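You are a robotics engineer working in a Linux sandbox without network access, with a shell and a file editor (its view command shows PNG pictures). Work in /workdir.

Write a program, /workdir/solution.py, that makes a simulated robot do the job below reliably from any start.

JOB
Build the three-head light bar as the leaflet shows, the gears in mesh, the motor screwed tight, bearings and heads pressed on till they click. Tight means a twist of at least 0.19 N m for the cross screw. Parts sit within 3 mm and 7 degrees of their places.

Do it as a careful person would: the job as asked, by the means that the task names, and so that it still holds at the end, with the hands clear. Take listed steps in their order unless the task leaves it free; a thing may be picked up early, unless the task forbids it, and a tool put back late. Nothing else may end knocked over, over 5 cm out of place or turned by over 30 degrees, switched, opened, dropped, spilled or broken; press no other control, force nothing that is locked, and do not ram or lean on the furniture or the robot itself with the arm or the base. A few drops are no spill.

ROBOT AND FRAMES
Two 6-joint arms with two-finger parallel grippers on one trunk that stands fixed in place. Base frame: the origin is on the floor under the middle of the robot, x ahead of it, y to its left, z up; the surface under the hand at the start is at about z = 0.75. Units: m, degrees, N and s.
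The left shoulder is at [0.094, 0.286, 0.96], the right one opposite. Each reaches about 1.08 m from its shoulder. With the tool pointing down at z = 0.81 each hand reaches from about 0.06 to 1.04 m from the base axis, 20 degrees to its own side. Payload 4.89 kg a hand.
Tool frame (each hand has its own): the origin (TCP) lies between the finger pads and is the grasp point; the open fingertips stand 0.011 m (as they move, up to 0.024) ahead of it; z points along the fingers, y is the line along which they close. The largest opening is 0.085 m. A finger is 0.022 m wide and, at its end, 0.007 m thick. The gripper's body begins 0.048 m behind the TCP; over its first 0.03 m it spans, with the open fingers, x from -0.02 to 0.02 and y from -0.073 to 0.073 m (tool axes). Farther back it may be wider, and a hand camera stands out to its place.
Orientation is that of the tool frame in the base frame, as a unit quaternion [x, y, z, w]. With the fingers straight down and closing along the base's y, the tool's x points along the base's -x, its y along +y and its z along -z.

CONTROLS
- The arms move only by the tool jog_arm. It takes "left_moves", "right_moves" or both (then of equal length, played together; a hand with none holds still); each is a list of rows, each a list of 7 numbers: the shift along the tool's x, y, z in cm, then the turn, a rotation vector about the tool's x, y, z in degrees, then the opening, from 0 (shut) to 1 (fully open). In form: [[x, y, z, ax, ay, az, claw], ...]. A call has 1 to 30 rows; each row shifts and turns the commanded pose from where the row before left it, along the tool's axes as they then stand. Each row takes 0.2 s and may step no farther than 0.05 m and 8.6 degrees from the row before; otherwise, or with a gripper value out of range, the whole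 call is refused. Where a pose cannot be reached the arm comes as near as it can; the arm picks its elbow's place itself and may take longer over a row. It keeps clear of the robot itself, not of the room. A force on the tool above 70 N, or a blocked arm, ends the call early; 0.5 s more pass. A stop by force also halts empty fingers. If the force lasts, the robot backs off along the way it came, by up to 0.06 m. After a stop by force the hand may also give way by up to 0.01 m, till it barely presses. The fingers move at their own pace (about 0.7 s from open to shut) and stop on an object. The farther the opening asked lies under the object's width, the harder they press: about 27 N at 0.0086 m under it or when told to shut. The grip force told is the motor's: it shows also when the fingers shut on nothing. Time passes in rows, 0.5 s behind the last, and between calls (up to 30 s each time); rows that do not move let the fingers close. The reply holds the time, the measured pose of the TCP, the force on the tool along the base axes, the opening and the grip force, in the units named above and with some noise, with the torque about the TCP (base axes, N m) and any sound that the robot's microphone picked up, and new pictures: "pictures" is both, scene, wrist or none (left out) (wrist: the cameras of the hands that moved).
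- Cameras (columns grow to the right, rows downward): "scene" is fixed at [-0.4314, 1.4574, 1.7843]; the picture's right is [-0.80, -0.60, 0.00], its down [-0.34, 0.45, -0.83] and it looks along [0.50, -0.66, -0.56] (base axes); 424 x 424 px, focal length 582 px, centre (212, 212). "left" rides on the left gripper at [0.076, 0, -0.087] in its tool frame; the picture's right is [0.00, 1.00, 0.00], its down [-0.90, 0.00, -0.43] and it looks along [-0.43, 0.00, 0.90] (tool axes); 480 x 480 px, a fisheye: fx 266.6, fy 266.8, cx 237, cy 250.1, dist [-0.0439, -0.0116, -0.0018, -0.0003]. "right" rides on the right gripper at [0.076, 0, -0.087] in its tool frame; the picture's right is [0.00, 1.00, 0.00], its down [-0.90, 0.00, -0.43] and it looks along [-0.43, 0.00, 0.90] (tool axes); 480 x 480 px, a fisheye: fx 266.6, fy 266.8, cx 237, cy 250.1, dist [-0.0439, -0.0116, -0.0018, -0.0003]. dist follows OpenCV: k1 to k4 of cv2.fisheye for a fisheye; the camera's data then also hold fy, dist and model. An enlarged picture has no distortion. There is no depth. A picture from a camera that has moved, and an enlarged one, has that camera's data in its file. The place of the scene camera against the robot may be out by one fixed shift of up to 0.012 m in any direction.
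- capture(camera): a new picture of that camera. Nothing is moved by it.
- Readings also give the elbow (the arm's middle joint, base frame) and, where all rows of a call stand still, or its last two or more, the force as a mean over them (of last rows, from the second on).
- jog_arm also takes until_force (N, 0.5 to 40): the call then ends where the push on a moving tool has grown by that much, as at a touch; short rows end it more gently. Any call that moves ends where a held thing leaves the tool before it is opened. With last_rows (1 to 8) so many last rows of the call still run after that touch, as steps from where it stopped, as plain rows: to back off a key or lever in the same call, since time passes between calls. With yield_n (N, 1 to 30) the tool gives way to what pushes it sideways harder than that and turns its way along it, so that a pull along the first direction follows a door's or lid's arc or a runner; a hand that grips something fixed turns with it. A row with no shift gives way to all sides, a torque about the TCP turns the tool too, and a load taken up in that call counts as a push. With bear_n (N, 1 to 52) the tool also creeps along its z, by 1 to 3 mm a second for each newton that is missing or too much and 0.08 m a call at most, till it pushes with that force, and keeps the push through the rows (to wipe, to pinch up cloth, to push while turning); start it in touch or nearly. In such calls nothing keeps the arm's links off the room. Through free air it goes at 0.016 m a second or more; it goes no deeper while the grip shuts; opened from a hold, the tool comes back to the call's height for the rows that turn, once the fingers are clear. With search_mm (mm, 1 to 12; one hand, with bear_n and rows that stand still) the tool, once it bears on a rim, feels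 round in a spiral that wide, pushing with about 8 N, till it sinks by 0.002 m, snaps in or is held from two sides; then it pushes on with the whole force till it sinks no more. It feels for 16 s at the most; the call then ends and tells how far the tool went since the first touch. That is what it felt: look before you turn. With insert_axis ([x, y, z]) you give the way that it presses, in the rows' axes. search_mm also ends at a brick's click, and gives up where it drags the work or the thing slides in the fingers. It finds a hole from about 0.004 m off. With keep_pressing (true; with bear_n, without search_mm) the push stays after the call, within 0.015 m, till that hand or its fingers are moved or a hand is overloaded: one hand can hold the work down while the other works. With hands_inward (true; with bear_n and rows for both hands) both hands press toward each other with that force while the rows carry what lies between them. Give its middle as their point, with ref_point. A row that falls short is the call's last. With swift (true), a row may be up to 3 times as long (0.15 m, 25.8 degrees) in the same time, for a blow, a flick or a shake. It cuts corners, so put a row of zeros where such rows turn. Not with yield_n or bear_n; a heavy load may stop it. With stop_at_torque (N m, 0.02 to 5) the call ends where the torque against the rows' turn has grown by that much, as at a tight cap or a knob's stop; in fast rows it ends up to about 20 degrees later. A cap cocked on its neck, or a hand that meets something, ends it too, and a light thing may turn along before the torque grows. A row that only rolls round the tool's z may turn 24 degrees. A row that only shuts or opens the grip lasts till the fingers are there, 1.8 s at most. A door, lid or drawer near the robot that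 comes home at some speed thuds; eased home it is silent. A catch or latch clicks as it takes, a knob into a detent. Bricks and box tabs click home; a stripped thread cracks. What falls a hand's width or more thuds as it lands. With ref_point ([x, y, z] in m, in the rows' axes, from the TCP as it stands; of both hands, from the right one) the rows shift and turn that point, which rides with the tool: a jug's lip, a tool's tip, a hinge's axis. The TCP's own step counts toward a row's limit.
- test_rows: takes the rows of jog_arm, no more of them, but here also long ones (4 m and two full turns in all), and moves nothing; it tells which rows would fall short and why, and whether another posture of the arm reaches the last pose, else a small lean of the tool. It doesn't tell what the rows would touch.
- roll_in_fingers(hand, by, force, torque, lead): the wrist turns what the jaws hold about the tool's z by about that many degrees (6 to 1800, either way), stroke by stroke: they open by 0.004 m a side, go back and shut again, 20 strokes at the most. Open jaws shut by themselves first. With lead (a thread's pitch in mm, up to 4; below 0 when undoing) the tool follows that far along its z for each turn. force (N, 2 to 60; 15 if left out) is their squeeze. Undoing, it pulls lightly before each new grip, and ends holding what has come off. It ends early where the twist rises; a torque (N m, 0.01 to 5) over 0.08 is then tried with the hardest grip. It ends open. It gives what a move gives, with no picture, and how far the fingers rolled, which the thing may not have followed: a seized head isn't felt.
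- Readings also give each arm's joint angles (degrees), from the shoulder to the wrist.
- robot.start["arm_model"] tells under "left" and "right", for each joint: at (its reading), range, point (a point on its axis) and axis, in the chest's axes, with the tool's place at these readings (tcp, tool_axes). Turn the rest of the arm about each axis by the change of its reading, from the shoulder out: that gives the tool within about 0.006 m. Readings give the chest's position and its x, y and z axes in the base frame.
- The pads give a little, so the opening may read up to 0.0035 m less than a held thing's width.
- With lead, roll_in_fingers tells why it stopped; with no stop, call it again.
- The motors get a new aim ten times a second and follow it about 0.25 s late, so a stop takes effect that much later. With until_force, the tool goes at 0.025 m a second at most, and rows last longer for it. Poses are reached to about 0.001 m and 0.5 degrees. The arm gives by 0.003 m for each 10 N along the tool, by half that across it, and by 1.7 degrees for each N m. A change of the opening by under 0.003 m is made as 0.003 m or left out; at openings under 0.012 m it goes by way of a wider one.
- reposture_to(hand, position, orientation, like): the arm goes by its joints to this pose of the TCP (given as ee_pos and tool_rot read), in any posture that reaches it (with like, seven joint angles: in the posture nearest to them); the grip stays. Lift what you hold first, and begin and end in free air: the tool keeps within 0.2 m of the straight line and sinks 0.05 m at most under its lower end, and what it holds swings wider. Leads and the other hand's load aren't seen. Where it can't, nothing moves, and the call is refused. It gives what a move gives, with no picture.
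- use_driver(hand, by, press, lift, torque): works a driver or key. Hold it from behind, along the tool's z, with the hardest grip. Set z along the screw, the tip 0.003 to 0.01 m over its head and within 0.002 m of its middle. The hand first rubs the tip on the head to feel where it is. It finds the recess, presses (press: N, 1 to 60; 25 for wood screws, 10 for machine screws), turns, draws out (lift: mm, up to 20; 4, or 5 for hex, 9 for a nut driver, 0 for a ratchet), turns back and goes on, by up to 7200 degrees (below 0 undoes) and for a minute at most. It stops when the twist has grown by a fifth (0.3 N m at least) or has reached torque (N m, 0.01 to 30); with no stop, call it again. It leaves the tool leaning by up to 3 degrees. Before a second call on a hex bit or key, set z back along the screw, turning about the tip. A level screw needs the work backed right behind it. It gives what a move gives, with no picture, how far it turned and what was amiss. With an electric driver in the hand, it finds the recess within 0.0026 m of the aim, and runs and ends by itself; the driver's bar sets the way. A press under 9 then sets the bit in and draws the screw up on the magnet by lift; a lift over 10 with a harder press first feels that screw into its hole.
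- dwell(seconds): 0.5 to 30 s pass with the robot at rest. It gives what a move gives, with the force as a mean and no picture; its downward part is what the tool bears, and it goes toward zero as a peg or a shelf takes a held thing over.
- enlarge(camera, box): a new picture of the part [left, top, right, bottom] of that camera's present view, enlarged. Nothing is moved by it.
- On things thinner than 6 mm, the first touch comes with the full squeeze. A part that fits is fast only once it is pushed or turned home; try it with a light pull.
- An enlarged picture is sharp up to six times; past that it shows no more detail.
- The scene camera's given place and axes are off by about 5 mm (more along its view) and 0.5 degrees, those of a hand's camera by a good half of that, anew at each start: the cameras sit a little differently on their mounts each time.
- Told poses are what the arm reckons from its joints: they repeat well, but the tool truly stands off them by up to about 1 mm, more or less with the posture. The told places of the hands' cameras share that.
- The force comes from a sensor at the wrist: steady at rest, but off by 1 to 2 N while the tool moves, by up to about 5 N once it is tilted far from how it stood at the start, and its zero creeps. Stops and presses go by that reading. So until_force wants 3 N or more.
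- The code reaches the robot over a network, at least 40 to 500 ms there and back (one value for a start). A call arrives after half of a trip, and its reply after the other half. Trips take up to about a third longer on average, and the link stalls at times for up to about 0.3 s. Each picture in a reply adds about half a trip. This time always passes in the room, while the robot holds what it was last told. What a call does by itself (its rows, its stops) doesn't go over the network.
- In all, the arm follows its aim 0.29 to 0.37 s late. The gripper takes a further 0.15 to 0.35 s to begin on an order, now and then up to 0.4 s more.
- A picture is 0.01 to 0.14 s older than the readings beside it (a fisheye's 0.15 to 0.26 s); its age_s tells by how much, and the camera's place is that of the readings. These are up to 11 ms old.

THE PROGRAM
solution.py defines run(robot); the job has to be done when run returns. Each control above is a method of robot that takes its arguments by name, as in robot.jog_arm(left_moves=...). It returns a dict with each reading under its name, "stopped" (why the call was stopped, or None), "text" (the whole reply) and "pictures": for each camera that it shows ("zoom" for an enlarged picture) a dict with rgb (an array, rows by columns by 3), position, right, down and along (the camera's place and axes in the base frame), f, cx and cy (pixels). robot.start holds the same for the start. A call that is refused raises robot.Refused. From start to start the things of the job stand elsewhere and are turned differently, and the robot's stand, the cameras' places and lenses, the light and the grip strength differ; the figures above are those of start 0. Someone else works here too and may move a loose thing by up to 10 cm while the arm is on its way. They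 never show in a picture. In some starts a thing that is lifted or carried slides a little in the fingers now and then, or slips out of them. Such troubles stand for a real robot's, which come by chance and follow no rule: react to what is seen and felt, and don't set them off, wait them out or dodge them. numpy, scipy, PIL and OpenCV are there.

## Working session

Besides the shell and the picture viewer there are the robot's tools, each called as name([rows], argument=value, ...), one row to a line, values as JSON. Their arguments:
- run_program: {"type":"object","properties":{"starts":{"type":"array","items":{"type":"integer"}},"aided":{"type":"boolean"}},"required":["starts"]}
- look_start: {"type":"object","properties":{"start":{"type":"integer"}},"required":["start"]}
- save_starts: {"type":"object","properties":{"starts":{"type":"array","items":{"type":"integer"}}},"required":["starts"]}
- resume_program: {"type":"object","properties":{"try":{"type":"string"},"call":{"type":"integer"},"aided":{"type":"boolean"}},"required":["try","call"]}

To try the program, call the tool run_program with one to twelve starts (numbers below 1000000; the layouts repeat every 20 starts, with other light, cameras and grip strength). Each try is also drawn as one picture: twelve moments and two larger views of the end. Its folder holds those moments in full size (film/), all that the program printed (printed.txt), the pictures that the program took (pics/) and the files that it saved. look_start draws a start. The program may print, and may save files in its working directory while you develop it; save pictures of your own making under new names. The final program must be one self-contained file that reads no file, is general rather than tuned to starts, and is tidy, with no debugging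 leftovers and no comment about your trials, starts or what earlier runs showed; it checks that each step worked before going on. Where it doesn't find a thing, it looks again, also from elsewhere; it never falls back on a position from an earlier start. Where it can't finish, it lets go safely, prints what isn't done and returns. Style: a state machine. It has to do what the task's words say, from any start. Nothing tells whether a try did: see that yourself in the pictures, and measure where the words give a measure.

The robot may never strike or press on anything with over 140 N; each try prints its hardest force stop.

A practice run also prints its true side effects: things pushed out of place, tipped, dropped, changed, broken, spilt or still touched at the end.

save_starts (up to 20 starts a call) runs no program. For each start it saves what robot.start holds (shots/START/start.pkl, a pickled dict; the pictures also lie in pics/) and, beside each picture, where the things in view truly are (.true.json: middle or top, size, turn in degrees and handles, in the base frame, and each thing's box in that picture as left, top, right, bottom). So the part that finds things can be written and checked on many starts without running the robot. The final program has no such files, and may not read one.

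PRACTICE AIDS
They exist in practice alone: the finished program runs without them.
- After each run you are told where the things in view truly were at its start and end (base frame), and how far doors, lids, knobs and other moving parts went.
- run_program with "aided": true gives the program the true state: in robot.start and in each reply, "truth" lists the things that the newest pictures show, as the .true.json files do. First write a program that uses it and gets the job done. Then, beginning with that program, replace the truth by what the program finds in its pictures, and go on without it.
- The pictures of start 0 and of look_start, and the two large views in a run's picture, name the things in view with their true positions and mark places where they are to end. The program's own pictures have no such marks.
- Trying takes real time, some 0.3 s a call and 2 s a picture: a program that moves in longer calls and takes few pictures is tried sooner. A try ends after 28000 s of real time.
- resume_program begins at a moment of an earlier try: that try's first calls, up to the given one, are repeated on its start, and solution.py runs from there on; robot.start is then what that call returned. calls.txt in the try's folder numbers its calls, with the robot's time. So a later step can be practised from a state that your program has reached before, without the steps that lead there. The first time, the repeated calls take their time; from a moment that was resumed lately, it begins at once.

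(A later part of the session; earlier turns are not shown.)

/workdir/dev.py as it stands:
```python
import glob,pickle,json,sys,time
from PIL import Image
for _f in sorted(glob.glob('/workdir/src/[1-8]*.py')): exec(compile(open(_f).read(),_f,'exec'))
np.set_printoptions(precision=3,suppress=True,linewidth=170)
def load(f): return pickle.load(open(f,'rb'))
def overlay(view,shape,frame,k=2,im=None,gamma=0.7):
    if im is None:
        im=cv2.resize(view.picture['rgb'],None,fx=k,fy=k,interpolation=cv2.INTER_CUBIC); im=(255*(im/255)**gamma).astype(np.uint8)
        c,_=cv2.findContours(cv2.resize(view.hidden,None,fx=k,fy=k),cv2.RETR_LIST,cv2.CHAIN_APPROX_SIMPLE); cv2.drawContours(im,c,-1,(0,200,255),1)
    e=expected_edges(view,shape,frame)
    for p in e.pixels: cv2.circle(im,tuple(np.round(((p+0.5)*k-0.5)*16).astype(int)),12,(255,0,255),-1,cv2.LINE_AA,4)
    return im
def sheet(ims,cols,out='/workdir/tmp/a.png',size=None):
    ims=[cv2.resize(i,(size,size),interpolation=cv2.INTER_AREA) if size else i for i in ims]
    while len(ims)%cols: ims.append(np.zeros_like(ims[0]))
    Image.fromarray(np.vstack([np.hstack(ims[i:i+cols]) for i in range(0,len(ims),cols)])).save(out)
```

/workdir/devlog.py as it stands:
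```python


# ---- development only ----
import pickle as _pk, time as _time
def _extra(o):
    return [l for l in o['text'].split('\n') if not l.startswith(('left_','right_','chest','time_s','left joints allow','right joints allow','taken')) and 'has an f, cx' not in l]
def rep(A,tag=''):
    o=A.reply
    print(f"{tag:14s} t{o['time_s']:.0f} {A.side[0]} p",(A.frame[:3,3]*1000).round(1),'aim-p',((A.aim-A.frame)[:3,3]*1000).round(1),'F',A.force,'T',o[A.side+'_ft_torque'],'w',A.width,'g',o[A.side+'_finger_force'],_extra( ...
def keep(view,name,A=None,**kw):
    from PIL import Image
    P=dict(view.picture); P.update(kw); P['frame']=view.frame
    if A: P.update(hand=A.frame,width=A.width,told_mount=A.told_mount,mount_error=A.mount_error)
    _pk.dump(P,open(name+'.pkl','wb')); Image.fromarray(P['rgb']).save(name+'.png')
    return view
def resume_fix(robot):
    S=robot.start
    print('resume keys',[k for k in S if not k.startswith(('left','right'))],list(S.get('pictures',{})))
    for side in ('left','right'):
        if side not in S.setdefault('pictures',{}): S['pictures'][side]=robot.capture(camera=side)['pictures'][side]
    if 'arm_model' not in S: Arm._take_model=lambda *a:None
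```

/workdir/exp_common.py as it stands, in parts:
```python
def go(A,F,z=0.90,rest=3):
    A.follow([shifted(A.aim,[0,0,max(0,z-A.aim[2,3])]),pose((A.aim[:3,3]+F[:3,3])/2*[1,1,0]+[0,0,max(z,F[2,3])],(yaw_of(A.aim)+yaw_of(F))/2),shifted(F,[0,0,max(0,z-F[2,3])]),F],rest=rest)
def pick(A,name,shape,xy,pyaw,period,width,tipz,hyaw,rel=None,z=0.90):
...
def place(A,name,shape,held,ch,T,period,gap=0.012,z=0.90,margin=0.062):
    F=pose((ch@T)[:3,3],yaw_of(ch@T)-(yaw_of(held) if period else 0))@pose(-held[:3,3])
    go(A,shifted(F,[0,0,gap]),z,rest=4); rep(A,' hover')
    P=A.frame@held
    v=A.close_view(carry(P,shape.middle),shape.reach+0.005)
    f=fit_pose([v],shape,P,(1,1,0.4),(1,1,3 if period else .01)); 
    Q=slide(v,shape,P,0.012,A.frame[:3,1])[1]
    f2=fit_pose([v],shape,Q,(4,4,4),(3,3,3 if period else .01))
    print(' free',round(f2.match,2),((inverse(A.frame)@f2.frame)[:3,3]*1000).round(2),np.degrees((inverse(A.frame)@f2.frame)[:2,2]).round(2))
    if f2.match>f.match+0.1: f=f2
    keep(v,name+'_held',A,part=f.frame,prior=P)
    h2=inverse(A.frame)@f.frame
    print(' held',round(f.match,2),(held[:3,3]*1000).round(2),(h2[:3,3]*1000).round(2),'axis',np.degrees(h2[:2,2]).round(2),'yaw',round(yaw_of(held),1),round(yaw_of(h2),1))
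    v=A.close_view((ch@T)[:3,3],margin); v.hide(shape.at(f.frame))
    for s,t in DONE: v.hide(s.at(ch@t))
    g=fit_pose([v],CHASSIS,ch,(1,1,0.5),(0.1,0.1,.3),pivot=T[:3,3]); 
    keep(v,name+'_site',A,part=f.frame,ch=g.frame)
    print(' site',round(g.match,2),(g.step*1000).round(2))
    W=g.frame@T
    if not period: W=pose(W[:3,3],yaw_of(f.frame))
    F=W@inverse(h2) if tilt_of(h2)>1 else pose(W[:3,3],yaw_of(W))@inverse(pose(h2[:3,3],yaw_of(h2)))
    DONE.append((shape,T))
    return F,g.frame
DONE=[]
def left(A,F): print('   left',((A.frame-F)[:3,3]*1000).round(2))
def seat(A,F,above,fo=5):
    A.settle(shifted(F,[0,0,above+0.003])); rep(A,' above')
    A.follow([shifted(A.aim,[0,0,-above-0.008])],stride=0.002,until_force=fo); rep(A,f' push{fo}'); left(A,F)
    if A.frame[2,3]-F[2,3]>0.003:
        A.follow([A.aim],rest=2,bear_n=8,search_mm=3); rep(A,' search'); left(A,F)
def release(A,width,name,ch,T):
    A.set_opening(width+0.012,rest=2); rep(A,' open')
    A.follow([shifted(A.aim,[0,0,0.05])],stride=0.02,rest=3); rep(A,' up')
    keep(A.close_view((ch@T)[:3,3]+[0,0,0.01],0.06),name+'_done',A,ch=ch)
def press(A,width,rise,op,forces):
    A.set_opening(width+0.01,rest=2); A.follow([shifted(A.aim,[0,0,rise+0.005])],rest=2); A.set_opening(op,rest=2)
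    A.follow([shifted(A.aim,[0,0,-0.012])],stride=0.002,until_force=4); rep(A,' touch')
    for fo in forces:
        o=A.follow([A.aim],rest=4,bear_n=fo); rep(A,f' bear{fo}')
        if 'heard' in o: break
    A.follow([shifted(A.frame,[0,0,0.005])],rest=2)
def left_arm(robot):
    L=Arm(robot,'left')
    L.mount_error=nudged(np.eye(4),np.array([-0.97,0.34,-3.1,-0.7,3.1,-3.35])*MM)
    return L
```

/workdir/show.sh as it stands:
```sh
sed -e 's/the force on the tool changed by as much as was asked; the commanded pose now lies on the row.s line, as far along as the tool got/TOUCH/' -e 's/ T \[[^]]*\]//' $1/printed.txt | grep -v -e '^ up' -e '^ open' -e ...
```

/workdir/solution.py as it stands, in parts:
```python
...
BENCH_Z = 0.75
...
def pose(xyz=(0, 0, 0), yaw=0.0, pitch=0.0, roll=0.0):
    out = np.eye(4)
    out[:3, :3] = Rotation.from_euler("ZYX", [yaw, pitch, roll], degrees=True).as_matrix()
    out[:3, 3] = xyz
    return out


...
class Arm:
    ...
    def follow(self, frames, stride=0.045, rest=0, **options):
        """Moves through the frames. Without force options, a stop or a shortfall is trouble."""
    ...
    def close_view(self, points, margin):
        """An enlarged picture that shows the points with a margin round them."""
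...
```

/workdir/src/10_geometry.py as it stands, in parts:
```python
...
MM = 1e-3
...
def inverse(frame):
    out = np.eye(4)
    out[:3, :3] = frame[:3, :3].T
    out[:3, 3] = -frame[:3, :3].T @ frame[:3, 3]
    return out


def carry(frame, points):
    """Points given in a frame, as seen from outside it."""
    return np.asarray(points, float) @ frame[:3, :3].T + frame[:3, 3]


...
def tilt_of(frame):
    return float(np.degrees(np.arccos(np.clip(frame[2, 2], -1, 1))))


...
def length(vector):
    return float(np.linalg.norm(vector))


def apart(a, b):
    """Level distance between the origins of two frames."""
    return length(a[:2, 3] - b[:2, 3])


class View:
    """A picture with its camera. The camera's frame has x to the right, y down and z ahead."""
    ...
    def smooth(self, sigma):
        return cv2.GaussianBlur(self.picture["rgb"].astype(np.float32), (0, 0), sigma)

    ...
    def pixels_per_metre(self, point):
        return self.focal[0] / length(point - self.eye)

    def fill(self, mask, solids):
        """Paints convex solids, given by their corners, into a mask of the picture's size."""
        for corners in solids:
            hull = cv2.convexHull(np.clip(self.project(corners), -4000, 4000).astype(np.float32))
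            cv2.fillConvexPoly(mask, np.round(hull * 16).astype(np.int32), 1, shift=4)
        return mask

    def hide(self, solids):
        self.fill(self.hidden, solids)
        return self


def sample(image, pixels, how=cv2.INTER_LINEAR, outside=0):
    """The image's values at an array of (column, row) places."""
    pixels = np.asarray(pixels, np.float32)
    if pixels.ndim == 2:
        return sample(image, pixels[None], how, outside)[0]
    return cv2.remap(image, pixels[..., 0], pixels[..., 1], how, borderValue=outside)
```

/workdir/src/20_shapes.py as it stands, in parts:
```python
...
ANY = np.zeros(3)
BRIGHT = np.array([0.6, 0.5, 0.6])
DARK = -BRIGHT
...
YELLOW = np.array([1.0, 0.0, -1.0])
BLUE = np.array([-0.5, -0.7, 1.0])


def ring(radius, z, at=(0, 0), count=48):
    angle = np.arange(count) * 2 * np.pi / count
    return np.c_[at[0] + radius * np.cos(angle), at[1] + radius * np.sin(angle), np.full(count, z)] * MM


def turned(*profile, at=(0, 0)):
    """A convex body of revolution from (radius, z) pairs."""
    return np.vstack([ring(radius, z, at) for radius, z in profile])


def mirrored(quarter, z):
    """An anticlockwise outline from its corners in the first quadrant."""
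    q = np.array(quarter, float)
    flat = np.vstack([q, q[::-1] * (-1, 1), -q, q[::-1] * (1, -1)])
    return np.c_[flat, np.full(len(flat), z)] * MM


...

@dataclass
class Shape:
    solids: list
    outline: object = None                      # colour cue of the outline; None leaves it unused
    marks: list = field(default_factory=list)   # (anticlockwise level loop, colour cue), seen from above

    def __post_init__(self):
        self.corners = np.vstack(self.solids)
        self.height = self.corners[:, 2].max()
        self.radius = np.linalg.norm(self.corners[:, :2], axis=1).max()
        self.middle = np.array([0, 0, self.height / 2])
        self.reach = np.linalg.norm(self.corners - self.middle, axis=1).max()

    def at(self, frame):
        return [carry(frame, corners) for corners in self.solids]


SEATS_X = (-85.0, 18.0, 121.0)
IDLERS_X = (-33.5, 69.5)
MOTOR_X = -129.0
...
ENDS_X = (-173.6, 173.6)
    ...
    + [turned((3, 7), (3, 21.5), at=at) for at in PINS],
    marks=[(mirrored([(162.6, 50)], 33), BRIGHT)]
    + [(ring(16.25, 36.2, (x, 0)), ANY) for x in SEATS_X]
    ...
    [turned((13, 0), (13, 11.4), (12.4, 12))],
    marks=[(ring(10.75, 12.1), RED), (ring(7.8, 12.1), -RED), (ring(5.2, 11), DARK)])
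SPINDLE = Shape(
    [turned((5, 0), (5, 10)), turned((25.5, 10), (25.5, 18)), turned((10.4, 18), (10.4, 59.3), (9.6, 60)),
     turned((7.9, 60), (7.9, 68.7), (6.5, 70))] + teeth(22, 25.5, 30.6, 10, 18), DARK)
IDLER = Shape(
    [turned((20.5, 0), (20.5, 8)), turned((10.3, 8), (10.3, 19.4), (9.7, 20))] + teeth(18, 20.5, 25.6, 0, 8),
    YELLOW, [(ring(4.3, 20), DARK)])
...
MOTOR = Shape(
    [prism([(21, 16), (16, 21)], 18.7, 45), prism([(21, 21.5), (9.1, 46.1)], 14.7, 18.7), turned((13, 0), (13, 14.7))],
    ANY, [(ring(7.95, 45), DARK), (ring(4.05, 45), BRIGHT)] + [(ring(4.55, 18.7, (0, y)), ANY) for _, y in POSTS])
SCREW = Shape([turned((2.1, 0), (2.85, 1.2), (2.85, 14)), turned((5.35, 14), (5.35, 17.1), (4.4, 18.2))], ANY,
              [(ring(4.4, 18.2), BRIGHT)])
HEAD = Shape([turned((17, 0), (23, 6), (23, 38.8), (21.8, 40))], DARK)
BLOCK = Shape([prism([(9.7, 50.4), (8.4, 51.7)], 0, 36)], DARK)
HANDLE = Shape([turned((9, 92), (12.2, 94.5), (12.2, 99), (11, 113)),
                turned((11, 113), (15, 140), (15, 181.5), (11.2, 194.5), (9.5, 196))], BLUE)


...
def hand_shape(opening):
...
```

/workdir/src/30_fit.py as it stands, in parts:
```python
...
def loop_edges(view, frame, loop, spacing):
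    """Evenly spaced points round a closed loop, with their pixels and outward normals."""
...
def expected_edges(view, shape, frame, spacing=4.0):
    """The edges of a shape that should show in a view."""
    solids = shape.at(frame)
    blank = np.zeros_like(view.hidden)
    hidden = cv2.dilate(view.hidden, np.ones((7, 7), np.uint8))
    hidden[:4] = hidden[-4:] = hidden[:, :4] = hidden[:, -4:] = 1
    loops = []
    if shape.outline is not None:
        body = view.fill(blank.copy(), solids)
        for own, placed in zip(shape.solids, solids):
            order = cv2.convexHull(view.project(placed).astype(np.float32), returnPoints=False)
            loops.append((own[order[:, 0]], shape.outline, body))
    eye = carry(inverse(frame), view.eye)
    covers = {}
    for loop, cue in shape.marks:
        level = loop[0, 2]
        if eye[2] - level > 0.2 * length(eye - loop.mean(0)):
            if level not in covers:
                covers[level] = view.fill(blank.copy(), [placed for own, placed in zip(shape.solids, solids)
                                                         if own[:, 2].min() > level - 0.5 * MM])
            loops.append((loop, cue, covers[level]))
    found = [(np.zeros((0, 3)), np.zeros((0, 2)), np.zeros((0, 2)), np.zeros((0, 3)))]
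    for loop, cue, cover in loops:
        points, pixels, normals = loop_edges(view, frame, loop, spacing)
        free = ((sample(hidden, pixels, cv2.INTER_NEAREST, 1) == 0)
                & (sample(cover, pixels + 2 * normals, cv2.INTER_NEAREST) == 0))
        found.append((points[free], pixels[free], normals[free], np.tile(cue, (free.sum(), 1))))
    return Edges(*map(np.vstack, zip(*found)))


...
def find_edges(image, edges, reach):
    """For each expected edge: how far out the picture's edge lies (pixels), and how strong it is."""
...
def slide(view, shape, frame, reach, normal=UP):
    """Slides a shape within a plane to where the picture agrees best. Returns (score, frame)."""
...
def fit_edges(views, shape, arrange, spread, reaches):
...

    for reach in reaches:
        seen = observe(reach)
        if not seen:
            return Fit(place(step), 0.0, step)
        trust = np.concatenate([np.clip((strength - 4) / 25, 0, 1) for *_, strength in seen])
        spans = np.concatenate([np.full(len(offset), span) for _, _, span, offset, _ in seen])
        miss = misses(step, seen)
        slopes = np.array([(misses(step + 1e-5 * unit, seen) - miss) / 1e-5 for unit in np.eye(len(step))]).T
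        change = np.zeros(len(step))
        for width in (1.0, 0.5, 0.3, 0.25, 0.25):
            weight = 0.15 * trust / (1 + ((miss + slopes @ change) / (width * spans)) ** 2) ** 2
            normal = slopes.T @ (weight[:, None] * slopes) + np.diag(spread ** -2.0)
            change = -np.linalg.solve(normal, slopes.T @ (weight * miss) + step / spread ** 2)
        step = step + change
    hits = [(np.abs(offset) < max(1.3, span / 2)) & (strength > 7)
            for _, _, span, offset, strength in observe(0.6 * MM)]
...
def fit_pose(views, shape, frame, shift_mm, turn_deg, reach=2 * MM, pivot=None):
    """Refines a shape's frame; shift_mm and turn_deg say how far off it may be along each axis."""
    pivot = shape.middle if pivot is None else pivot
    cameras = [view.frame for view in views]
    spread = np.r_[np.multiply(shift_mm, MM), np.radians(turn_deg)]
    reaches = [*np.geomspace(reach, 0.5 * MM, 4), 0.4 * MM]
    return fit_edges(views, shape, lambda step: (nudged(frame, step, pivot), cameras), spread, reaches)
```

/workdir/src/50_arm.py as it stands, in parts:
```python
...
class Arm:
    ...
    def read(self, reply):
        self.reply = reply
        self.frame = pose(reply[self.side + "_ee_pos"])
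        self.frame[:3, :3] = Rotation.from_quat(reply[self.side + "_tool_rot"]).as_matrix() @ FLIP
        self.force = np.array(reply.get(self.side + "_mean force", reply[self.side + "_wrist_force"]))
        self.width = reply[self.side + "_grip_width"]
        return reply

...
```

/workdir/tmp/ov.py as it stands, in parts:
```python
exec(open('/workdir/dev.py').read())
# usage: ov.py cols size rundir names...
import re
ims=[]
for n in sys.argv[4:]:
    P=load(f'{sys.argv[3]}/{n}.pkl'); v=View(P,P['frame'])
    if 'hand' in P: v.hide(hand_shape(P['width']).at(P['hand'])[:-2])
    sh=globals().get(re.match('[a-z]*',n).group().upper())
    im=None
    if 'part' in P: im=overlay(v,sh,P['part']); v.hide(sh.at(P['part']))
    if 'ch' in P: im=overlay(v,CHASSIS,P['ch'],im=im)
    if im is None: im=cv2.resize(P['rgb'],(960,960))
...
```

View /workdir/tmp/a.png

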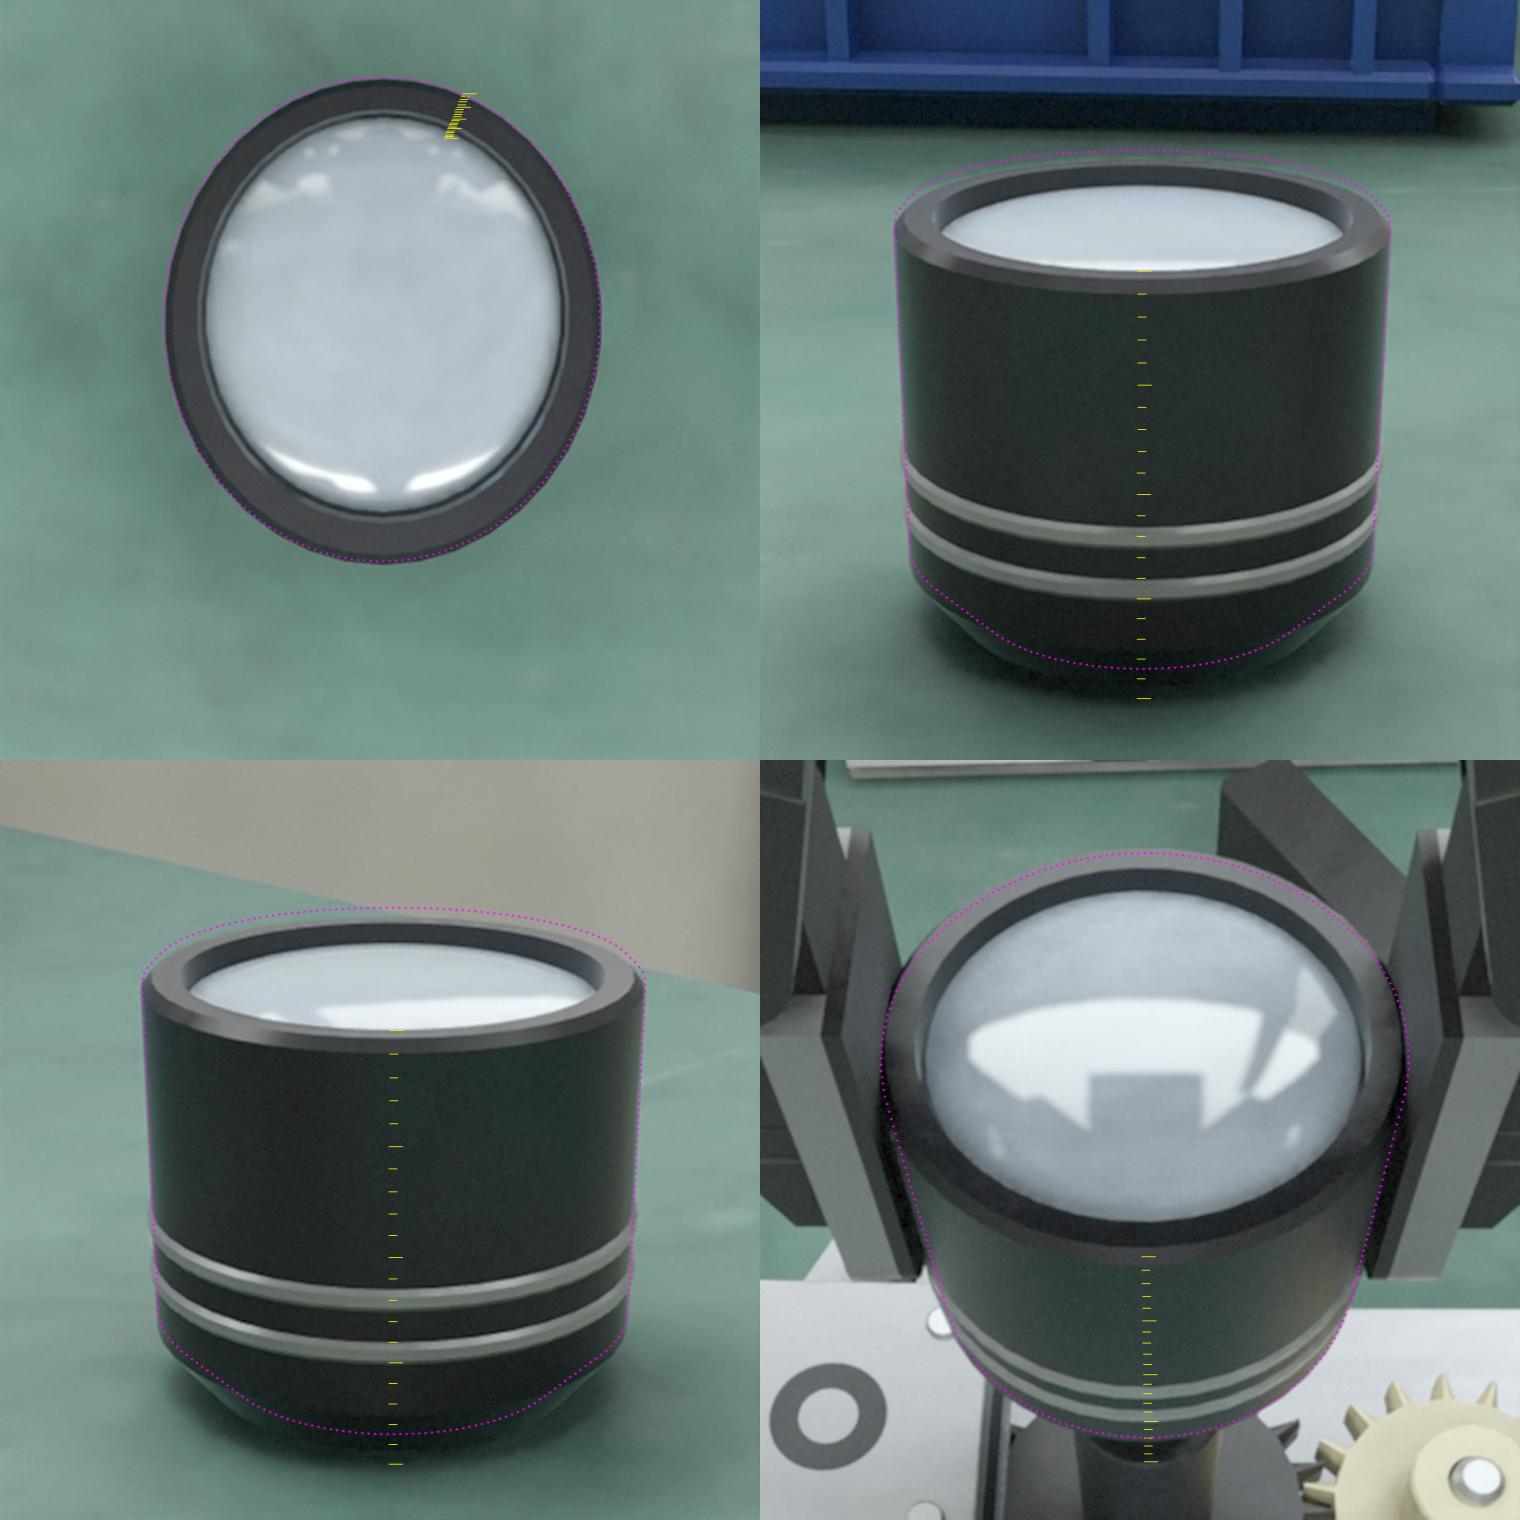

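```bash
cd /workdir && python3 - <<'E'
s=open('src/20_shapes.py').read()
s=s.replace('''@dataclass
class Shape:''','''@dataclass
class Mark:
    """An anticlockwise level loop, seen from above: all of it, or only its NEAR or FAR side."""
    loop: np.ndarray
    cue: np.ndarray
    side: int = 0


@dataclass
class Shape:''')
s=s.replace("marks: list = field(default_factory=list)   # (anticlockwise level loop, colour cue), seen from above","marks: list = field(default_factory=list)")
s=s.replace('''BLUE = np.array([-0.5, -0.7, 1.0])
''','''BLUE = np.array([-0.5, -0.7, 1.0])
NEAR, FAR = 1, -1
''')
s=s.replace('[(ring(','[Mark(ring(').replace(', (ring(',', Mark(ring(').replace('[(mirrored(','[Mark(mirrored(')
a=s.index('SCREW = Shape'); b=s.index('BLOCK = Shape')
s=s[:a]+'''SCREW = Shape([turned((2.1, 0), (2.85, 1.2), (2.85, 14)), turned((5.35, 14), (5.35, 17.1), (4.4, 18.2))], ANY,
              [Mark(ring(4.4, 18.2), ANY), Mark(ring(3.2, 18.2), ANY), Mark(ring(5.35, 17.1), ANY, NEAR)])
HEAD = Shape(
    [turned((17, 0), (23, 6), (23, 38.8), (21.8, 40))], DARK,
    [Mark(ring(19.4, 40), BRIGHT, NEAR), Mark(ring(18.7, 37.4), BRIGHT, FAR)]
    + [Mark(ring(23.1, z), DARK, NEAR) for z in (13, 18)] + [Mark(ring(23.3, z), BRIGHT, NEAR) for z in (11.1, 16.1)])
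'''+s[b:]
open('src/20_shapes.py','w').write(s)
s=open('src/30_fit.py').read()
a=s.index("            loops.append((own[order"); b=s.index("        found.append((points[free]")
s=s[:a]+'''            loops.append((Mark(own[order[:, 0]], shape.outline), body))
    eye = carry(inverse(frame), view.eye)
    covers = {}
    for mark in shape.marks:
        level = mark.loop[0, 2]
        if eye[2] - level > 0.2 * length(eye - mark.loop.mean(0)):
            if level not in covers:
                covers[level] = view.fill(blank.copy(), [placed for own, placed in zip(shape.solids, solids)
                                                         if own[:, 2].min() > level - 0.5 * MM])
            loops.append((mark, covers[level]))
    found = [(np.zeros((0, 3)), np.zeros((0, 2)), np.zeros((0, 2)), np.zeros((0, 3)))]
    for mark, cover in loops:
        points, pixels, normals = loop_edges(view, frame, mark.loop, spacing)
        free = ((sample(hidden, pixels, cv2.INTER_NEAREST, 1) == 0)
                & (sample(cover, pixels + 2 * normals, cv2.INTER_NEAREST) == 0))
        if mark.side:
            free &= mark.side * (unit(points - mark.loop.mean(0)) * unit(eye - points)).sum(1) > 0.12
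'''+s[b:].replace("np.tile(cue,","np.tile(mark.cue,",1)
s=s.replace("1e-5 * unit, seen) - miss) / 1e-5 for unit in","1e-5 * axis, seen) - miss) / 1e-5 for axis in")
open('src/30_fit.py','w').write(s)
s=open('src/10_geometry.py').read()
s=s.replace('''def apart(''','''def unit(vectors):
    return vectors / (np.linalg.norm(vectors, axis=-1, keepdims=True) + 1e-12)


def apart(''')
open('src/10_geometry.py','w').write(s)
E
cat >> dev.py <<'E'
def per_mark(views,shape,frames):
    """median outward offset (mm) of every mark and the outline"""
    for name,sh in [('outline',Shape(shape.solids,shape.outline))]+[(f'r{np.linalg.norm((m.loop-m.loop.mean(0))[0])/MM:.1f} z{m.loop[0,2]/MM:.1f} s{m.side}',Shape(shape.solids,None,[m])) for m in shape.marks]:
        out=[]
        for v,F in zip(views,frames):
            e=expected_edges(v,sh,F)
            if not len(e.points): out.append('   -   '); continue
            s=v.pixels_per_metre(carry(F,e.points.mean(0))); o,st=find_edges(v.smooth(1),e,max(2,.7*MM*s)); m=st>7
            out.append(f'{np.median(o[m])/s/MM if m.any() else 0:+.2f}/{np.median(st):2.0f}')
        print(f'{name:18s}',' '.join(out))
def vload(f):
    P=load(f if f.endswith('pkl') else f'/workdir/runs/{f}.pkl'); v=View(P,P['frame'])
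    if 'hand' in P: v.hide(hand_shape(P['width']).at(P['hand'])[:-2])
    return v
E
cat > tmp/t7.py <<'E'
exec(open('/workdir/dev.py').read())
ims=[]
for sh,names in ((HEAD,['013_start0/head0_look','013_start0/head1_look','013_start0/head0_held','013_start0/head1_held']),(SCREW,['012_start0/screw0_look','012_start0/screw1_look','012_start0/screw0_held','012_start0/screw1_held','013_start0/screw_at0','013_start0/screw_at1'])):
    vs=[vload(n) for n in names]; Fs=[]
    for v in vs:
        P=v.picture.get('prior',v.picture['part'])
        if 'prior' in v.picture:
            sc,Q=slide(v,sh,P,0.012,v.picture['hand'][:3,1]); f=fit_pose([v],sh,Q,(4,4,4),(3,3,.01)); print('free',round(sc,2),round(f.match,2),(f.frame-P)[:3,3]*1000,tilt_of(f.frame))
            f=fit_pose([v],sh,P,(1,1,.3),(.5,.5,.01))
        else: sc,Q=slide(v,sh,P,0.012); f=fit_pose([v],sh,Q,(3,3,.3),(.01,.01,.01))
        print(round(sc,2),round(f.match,2),(f.frame-P)[:3,3]*1000); Fs.append(f.frame); ims.append(overlay(v,sh,f.frame)[::-1,::-1])
    per_mark(vs,sh,Fs)
sheet(ims,5,size=380)
E
python3 tmp/t7.py
```

```text
0.71 0.76 [-0.608 -0.003  0.251]
0.65 0.7 [-2.082  0.295  0.039]
free 0.79 0.71 [ 0.299  0.235 -2.238] 1.159575537213376
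0.79 0.65 [-0.375  0.181  0.042]
free 0.77 0.7 [-1.173 -0.028 -1.93 ] 0.5739765804341798
0.77 0.63 [-1.741 -0.068  0.034]
outline            +0.15/32 +0.19/20 +0.07/ 4 +0.05/ 3
r19.4 z40.0 s1     +0.06/62 +0.03/59 +0.01/55 +0.01/61
r18.7 z37.4 s-1    +0.42/89 +0.53/91 +0.45/11 +0.23/16
r23.1 z13.0 s1     +0.01/45 -0.00/47 -0.07/49 -0.08/47
r23.1 z18.0 s1     -0.05/51 -0.07/55 -0.08/48 -0.08/46
r23.3 z11.1 s1     +0.10/47 +0.07/49 +0.05/47 +0.04/50
r23.3 z16.1 s1     +0.01/41 -0.00/45 +0.03/47 +0.04/53
0.77 0.68 [ 0.011 -0.065 -0.015]
0.75 0.84 [0.9   1.211 0.003]
free 0.89 0.81 [ 0.047 -0.33  -0.106] 1.8211939987859032
0.89 0.8 [ 0.081 -0.178  0.013]
free 0.88 0.63 [-14.022   2.251 -17.835] 2.6615099655204535
0.88 0.77 [-1.05   0.423  0.152]
0.85 0.48 [-0.9   -0.17  -0.001]
0.73 0.42 [-0.768 -1.781  0.001]
outline            +0.01/29 +0.06/20 -0.06/41 -0.11/60 -0.19/49 -0.14/41
r4.4 z18.2 s0      -0.03/26 -0.03/21 -0.00/178 +0.02/140 +0.04/90 +0.06/44
r3.2 z18.2 s0      -0.28/31 -0.27/20 -0.29/178 -0.27/132 +0.30/84 -0.29/37
r5.4 z17.1 s1      -0.09/30 -0.09/33 +0.06/25 +0.12/24 +0.03/78 -0.14/43
```

```bash
cd /workdir && sed -i 's/Mark(ring(18.7, 37.4), BRIGHT, FAR)/Mark(ring(19.0, 37.7), BRIGHT, FAR)/; s/Mark(ring(3.2, 18.2), ANY)/Mark(ring(2.9, 18.2), ANY)/' src/20_shapes.py && sed -i 's/if f2.match>f.match+0.1: f=f2/if f2.match>f.match+0.2: f=f2/; s/    for fo in forces:/    for fo in forces if A.reply["stopped"] else ():/' exp_common.py && cat > exp1.py <<'E'
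def run(robot):
    resume_fix(robot)
    L=left_arm(robot); R=Arm(robot,'right'); R.follow([pose([.4,-.55,1.05],0)],rest=2)
    ch=pose([0.5640,0.2560,BENCH_Z],-89.25)
    for k,(xy,hy) in enumerate((([.422,-.107],0),([.549,-.04],-10),([.619,-.252],-30))):
        n=f'head{k}'; T=pose([SEATS_X[k]*MM,0,0.095],90)
        held=pick(L,n,HEAD,xy,0,0,0.046,0.019,hy,z=1.03)
        DONE[:]=[(MOTOR,pose([MOTOR_X*MM,0,0.045]))]+[(SPINDLE,pose([x*MM,0,0.035])) for x in SEATS_X]+[(IDLER,pose([x*MM,0,0.045])) for x in IDLERS_X]
        F,ch=place(L,n,HEAD,held,ch,T,0,gap=0.04,z=1.03,margin=0.075)
        seat(L,F,0.010); o={}
        if k==0:
            for fo in (8,12,16,20):
                o=L.follow([L.aim],rest=3,bear_n=fo); rep(L,f' gripbear{fo}'); left(L,F)
                if 'heard' in o: break
            L.follow([L.frame],rest=2)
        if 'heard' not in o: press(L,0.046,0.023,0.036,(10,14,18,22,26,30,34))
        release(L,0.046,n,ch,T)
    for k,(xy,py,hy) in enumerate((([.718,.29],-57,33),([.67,.175],2,92))):
        n=f'block{k}'; T=pose([ENDS_X[k]*MM,0,0.007],0)
        go(L,pose([*xy,0.95],hy),1.03); tr=[t for t in robot.capture(camera='left')['truth'] if t['name']=='end block']
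        t=min(tr,key=lambda t:length(np.array(t['centre'][:2])-xy)); print(t); xy=t['centre'][:2]; py=t['yaw']
        held=pick(L,n,BLOCK,xy,py,180,0.0194,0.016,hy,rel=-90,z=0.95)
        F,ch=place(L,n,BLOCK,held,ch,T,1,gap=0.035,z=1.03,margin=0.075)
        seat(L,F,0.027); press(L,0.0194,0.022,0.012,(10,16,22)); release(L,0.0194,n,ch,T)
    L.follow([pose([.5,.25,1.0],0),pose([.42,.25,.88],0,-35)],rest=4); keep(L.close_view(carry(ch,[0,0,.06]),0.2),'final',L)
E
cat src/[1-5]*.py devlog.py exp_common.py exp1.py > solution.py; python3 -c "import solution"
```

```text
(no output)
```

resume_program(try="010_start0", call=203, aided=true)

```text
start 0: the program crashed; ended at 613 s after 115 calls; force stops 1, the hardest at 70 N; side effects: lb end1 is still touched; lb head2 is still touched; picture: runs/014_start0/film.png
truly, at the start (base frame, m): short bar chassis middle [0.563, 0.255, 0.783], turned -89.0 degrees; geared spindle middle [0.81, 0.548, 0.785], turned 124.0 degrees; geared spindle middle [0.439, 0.401, 0.785], turned 64.0 degrees; geared spindle middle [0.42, 0.533, 0.785], turned -135.0 degrees; idler gear middle [0.707, 0.381, 0.76], turned -46.0 degrees; motor sleeve middle [0.444, 0.2, 0.763], turned 49.0 degrees; end block middle [0.718, 0.29, 0.768], turned -57.0 degrees; idler gear middle [0.747, 0.138, 0.76], turned -29.0 degrees; motor sleeve middle [0.758, 0.065, 0.763], turned -44.0 degrees; end block middle [0.67, 0.175, 0.768], turned 2.0 degrees; drive motor middle [0.465, 0.729, 0.772], turned -157.0 degrees; ball bearing middle [0.498, 0.58, 0.756], turned -11.0 degrees; beam head middle [0.422, -0.107, 0.77], turned 120.0 degrees; ball bearing middle [0.735, 0.533, 0.756], turned -36.0 degrees; beam head middle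 [0.549, -0.04, 0.77], turned -2.0 degrees; ball bearing middle [0.642, 0.726, 0.756], turned -75.0 degrees
truly, at the end (base frame, m): short bar chassis middle [0.564, 0.255, 0.783], turned -89.0 degrees; geared spindle middle [0.565, 0.134, 0.82], turned 130.0 degrees; geared spindle middle [0.562, 0.34, 0.82], turned 57.0 degrees; geared spindle middle [0.564, 0.237, 0.82], turned -134.0 degrees; idler gear middle [0.563, 0.289, 0.805], turned -131.0 degrees; motor sleeve middle [0.525, 0.384, 0.796], turned 48.0 degrees; end block middle [0.559, 0.463, 0.76], turned 84.0 degrees; idler gear middle [0.564, 0.186, 0.805], turned -116.0 degrees; end block middle [0.567, 0.082, 0.846], turned -89.0 degrees; drive motor middle [0.562, 0.385, 0.817], turned 91.0 degrees; beam head middle [0.44, -0.075, 0.773], turned 179.0 degrees; beam head middle [0.564, 0.237, 0.865], turned 7.0 degrees; beam head middle [0.566, 0.133, 0.866], turned -26.0 degrees; cross screw middle [0.644, -0.106, 0.759], turned 161.0 degrees; cross screw middle [0.679, 0.084, 0.759], turned -84.0 degrees; cross screwdriver middle [0.669, -0.019, 0.851], turned -93.0 degrees
09, 0.0] w 0.02 g 26.6 ["stopped in row 3 (left hand): the force on the tool changed by as much as was asked; the commanded pose now lies on the row's line, as far along as the tool got"]
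   left [ 0.15  0.49 28.  ]
 search        t579 l p [557.8 437.5 819.9] aim-p [-0.1 -0.5 -2.3] F [0.37 3.35 7.51] T [-0.29, 0.1, -0.04] w 0.02 g 26.7 ['the left tool went since the first touch: [-0.0041, 0.0071, -0.0055]']
   left [-3.45  8.09 22.2 ]
 touch         t587 l p [556.9 435.8 830.9] aim-p [0. 0. 0.] F [ 0.9 -0.2  0.3] T [0.04, 0.13, 0.01] w 0.012 g 0.0 
 open          t590 l p [556.7 436.  835.8] aim-p [0. 0. 0.] F [ 0.76 -0.15 -0.06] T [0.03, 0.13, -0.01] w 0.032 g 0.1 
 up            t592 l p [557.1 436.2 886. ] aim-p [0. 0. 0.] F [ 0.54 -0.14 -0.15] T [0.0, 0.1, -0.01] w 0.032 g 0.1 
{'name': 'end block', 'centre': [0.67, 0.175, 0.768], 'size': [0.02, 0.104, 0.036], 'yaw': 2.0, 'tilt': 0, 'foot_top_z': [0.75, 0.786]}
block1 look 0.49 [670.3 175.3 750. ] 2.0
 down          t604 l p [670.5 175.2 789.7] aim-p [0. 0. 0.] F [ 0.77 -0.24  0.53] T [0.02, 0.1, 0.01] w 0.032 g 0.0 
 grip          t606 l p [670.5 175.2 789.8] aim-p [0. 0. 0.] F [ 0.45 -0.18  0.94] T [0.03, 0.09, 0.0] w 0.02 g 26.8 
Traceback (most recent call last):
  File "solution.py", line 670, in run
    F,ch=place(L,n,BLOCK,held,ch,T,1,gap=0.035,z=1.03,margin=0.075)
         ~~~~~^^^^^^^^^^^^^^^^^^^^^^^^^^^^^^^^^^^^^^^^^^^^^^^^^^^^^
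  File "solution.py", line 605, in place
    go(A,shifted(F,[0,0,gap]),z,rest=4); rep(A,' hover')
    ~~^^^^^^^^^^^^^^^^^^^^^^^^^^^^^^^^^
  File "solution.py", line 583, in go
    A.follow([shifted(A.aim,[0,0,max(0,z-A.aim[2,3])]),pose((A.aim[:3,3]+F[:3,3])/2*[1,1,0]+[0,0,max(z,F[2,3])],(yaw_of(A.aim)+yaw_of(F))/2),shifted(F,[0,0,max(0,z-F[2,3])]),F],rest=rest)
    ~~~~~~~~^^^^^^^^^^^^^^^^^^^^^^^^^^^^^^^^^^^^^^^^^^^^^^^^^^^^^^^^^^^^^^^^^^^^^^^^^^^^^^^^^^^^^^^^^^^^^^^^^^^^^^^^^^^^^^^^^^^^^^^^^^^^^^^^^^^^^^^^^^^^^^^^^^^^^^^^^^^^^^^^^^^^^^^^^^^^^^^
  File "solution.py", line 511, in follow
    raise Trouble(f"the {self.side} arm stopped: {reply['stopped']}")
<run_path>.Trouble: the left arm stopped: stopped in row 23 (left hand): the force on the tool passed its limit at 70 N (the readings are from after the stop); the commanded pose is now the measured one
```

```bash
cd /workdir; sed -e 's/the force on the tool changed by as much as was asked; the commanded pose now lies on the row.s line, as far along as the tool got/TOUCH/' -e 's/aim-p .0. 0. 0.. //' runs/014_start0/printed.txt | grep -v -e '^ up' -e '^ open' -e '^ down' | tr -s ' ' | head -52 | cut -c1-220;  python3 tmp/ov.py 4 420 runs/014_start0 head0_look head0_held head1_held head1_done head2_done block0_look block0_held block0_site
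```

```text
resume keys ['stopped', 'text', 'time_s', 'chest position', 'chest axes', 'truth', 'pictures', 'arm_model'] []
head0 look 0.0 [431.3 -99.9 750. ] 0.0
 grip t376 l p [431.2 -99.8 790.6] F [ 0.56 -0.61 2.07] T [-0.01, 0.11, -0.01] w 0.0 g 20.2 
 hover t383 l p [562.2 341.3 924.8] F [0.97 0.1 0.21] T [-0.01, 0.09, 0.01] w 0.0 g 20.5 
 free 0.07 [ 6.65 -0.65 -39.38] [-0.4 1.46]
 held 0.08 [ 0.18 0. -40.6 ] [ -0.11 -0.28 -40.62] axis [-0.12 0.34] yaw -0.3 -0.3
 site 1.0 [-0.2 0.45 0.2 -0.05 -0.11 0.41]
 above t386 l p [563.1 341.8 899. ] F [0.71 0.13 0.53] T [-0.04, 0.06, 0.0] w 0.0 g 20.5 
 push5 t388 l p [563. 342. 881.] F [0.5 0. 0.5] T [0.01, 0.07, 0.01] w 0.0 g 20.4 
 left [ 0.2 0.27 -4.81]
 gripbear8 t390 l p [563.3 342.4 878.8] aim-p [ 0.1 -0. -2.2] F [-0.65 0.19 7.31] T [0.0, 0.21, 0.01] w 0.0 g 16.8 
 left [ 0.5 0.67 -7.01]
 gripbear12 t392 l p [563.4 342.4 878.8] aim-p [ 0.3 -0. -3.6] F [-1.72 0.3 11.94] T [0.01, 0.24, 0.01] w 0.0 g 16.6 
 left [ 0.6 0.67 -7.01]
 gripbear16 t393 l p [563.5 342.5 878.8] aim-p [ 0.4 -0.1 -4.5] F [-2.51 0.39 14.93] T [-0.04, 0.27, 0.06] w 0.0 g 17.5 
 left [ 0.7 0.77 -7.01]
 gripbear20 t395 l p [563.5 342.6 878.8] aim-p [ 0.6 -0.1 -5.9] F [-3.72 0.43 19.73] T [-0.01, 0.3, 0.06] w 0.0 g 16.9 
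 left [ 0.7 0.87 -7.01]
 touch t404 l p [562.8 341.9 893.2] F [0.3 0. 0.6] T [0.01, 0.04, 0.01] w 0.0364 g 0.1 
head1 look 0.8 [549.4 -40. 750.2] 0.0
 grip t420 l p [549.6 -39.9 790.5] F [0.64 0.11 0.76] T [-0.03, 0.13, 0.02] w 0.0456 g 26.4 
 hover t426 l p [563.5 238.6 925.5] F [ 1. -0.26 -0.69] T [0.03, 0.1, 0.01] w 0.0456 g 26.3 
 free 0.74 [ 5.900e-01 -2.000e-02 -4.315e+01] [ 1.07 -0.04]
 held 0.77 [ -0.12 0. -40.32] [-3.800e-01 1.000e-02 -3.979e+01] axis [-0.2 -0.11] yaw 9.8 9.8
 site 1.0 [-0.23 -0. 0.33 0.03 -0.28 -0.5 ]
 above t431 l p [563.8 238.8 898. ] F [ 0.82 -0.05 -0.5 ] T [0.01, 0.14, 0.01] w 0.0456 g 26.0 
 push5 t433 l p [564.2 238.4 893.2] F [ 0.8 -0.5 0.5] T [0.01, 0.09, 0.01] w 0.0456 g 26.5 ["stopped in row 6 (left hand): TOUCH"]
 left [-0.03 -0.05 7.88]
 search t451 l p [562.4 238.9 889.8] aim-p [-0.1 0.1 -2.1] F [ 0.77 -0.41 7.11] T [-0.04, 0.05, 0.02] w 0.0456 g 26.8 ['the left tool went since the first touch: [-0.0017, 0.0002, -0.0032]']
 left [-1.83 0.45 4.48]
 touch t457 l p [562.2 239.7 912.3] F [0.5 0.2 1.1] T [0.02, 0.1, 0.0] w 0.0368 g 0.1 ["stopped in row 4 (left hand): TOUCH"]
 bear10 t459 l p [562.7 239.5 912.2] aim-p [ 0.1 -0.1 -2.7] F [-0.63 0.35 9.12] T [0.04, 0.13, 0.0] w 0.0368 g 1.0 
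 bear14 t462 l p [562.8 239.2 911.7] aim-p [ 0.1 -0.1 -4. ] F [-0.95 0.48 13.2 ] T [-0.06, 0.17, 0.01] w 0.0372 g 1.3 
 bear18 t464 l p [562.7 240. 907.8] aim-p [ 0.2 0.1 -3.8] F [-1.02 -0.39 12.75] T [-0.07, 0.18, 0.0] w 0.0364 g 1.0 ['heard: snap']
head2 look 0.64 [ 620.1 -252.2 750.1] 0.0
 grip t485 l p [ 620.4 -252.4 790.5] F [0.65 0.17 0.25] T [-0.04, 0.09, 0.01] w 0.046 g 26.7 
 hover t488 l p [ 619.4 -251.1 1008. ] F [ 1. -0.4 -1. ] T [0.08, 0.13, 0.0] w 0.046 g 26.7 ['left hand out of reach, approached as far as the arm can: row 5 (row 5: joint 3 at its end (1 is at the shoulder); short by 0.
 free 0.81 [ 0.74 0.47 -42.87] [ 0.94 -0.35]
 held 0.83 [ -0.18 0. -40.41] [ -0.26 0.35 -39.52] axis [-0.28 -0.22] yaw 29.9 29.9
 site 0.0 [0. 0. 0. 0. 0. 0.]
 above t496 l p [565. 134.8 897.7] F [ 0.45 -0.29 -0.64] T [0.06, 0.03, 0.02] w 0.046 g 26.4 
 push5 t498 l p [565.5 134.5 893.7] F [ 1. -0.9 1.3] T [0.05, 0.13, 0.0] w 0.046 g 27.2 ["stopped in row 6 (left hand): TOUCH"]
 left [ 0.25 -0.53 8.65]
 search t515 l p [563.6 135.4 889.9] aim-p [-0.1 0.1 -2.1] F [ 0.84 -0.5 6.98] T [-0.07, 0.05, 0.01] w 0.046 g 26.9 ['the left tool went since the first touch: [-0.0015, 0.0006, -0.003]']
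 left [-1.65 0.37 4.85]
 touch t522 l p [562.9 136.2 912.4] F [0.7 0.1 0.7] T [-0.02, 0.12, 0.0] w 0.036 g 0.1 ["stopped in row 4 (left hand): TOUCH"]
 bear10 t524 l p [563.3 135.9 912.4] aim-p [ 0.1 -0.1 -2.6] F [-0.6 0.49 8.8 ] T [0.03, 0.2, 0.0] w 0.036 g 0.6 
 bear14 t525 l p [563.6 135.9 912.2] aim-p [ 0.2 -0.1 -4. ] F [-1.14 0.85 13.21] T [0.03, 0.18, -0.01] w 0.0364 g 1.5 
 bear18 t527 l p [563.5 135.9 907.9] aim-p [ 0.2 -0.1 -4.1] F [-1.46 0.55 13.76] T [-0.05, 0.26, 0.0] w 0.0364 g 2.1 ['heard: snap']
{'name': 'end block', 'centre': [0.718, 0.29, 0.768], 'size': [0.02, 0.104, 0.036], 'yaw': -57.0, 'tilt': 0, 'foot_top_z': [0.75, 0.786]}
block0 look 0.37 [718.5 290.5 750. ] -56.4
 grip t548 l p [718.7 289.9 790.2] F [ 0.89 -0.02 0.86] T [0.03, 0.11, -0.01] w 0.02 g 27.2 
```

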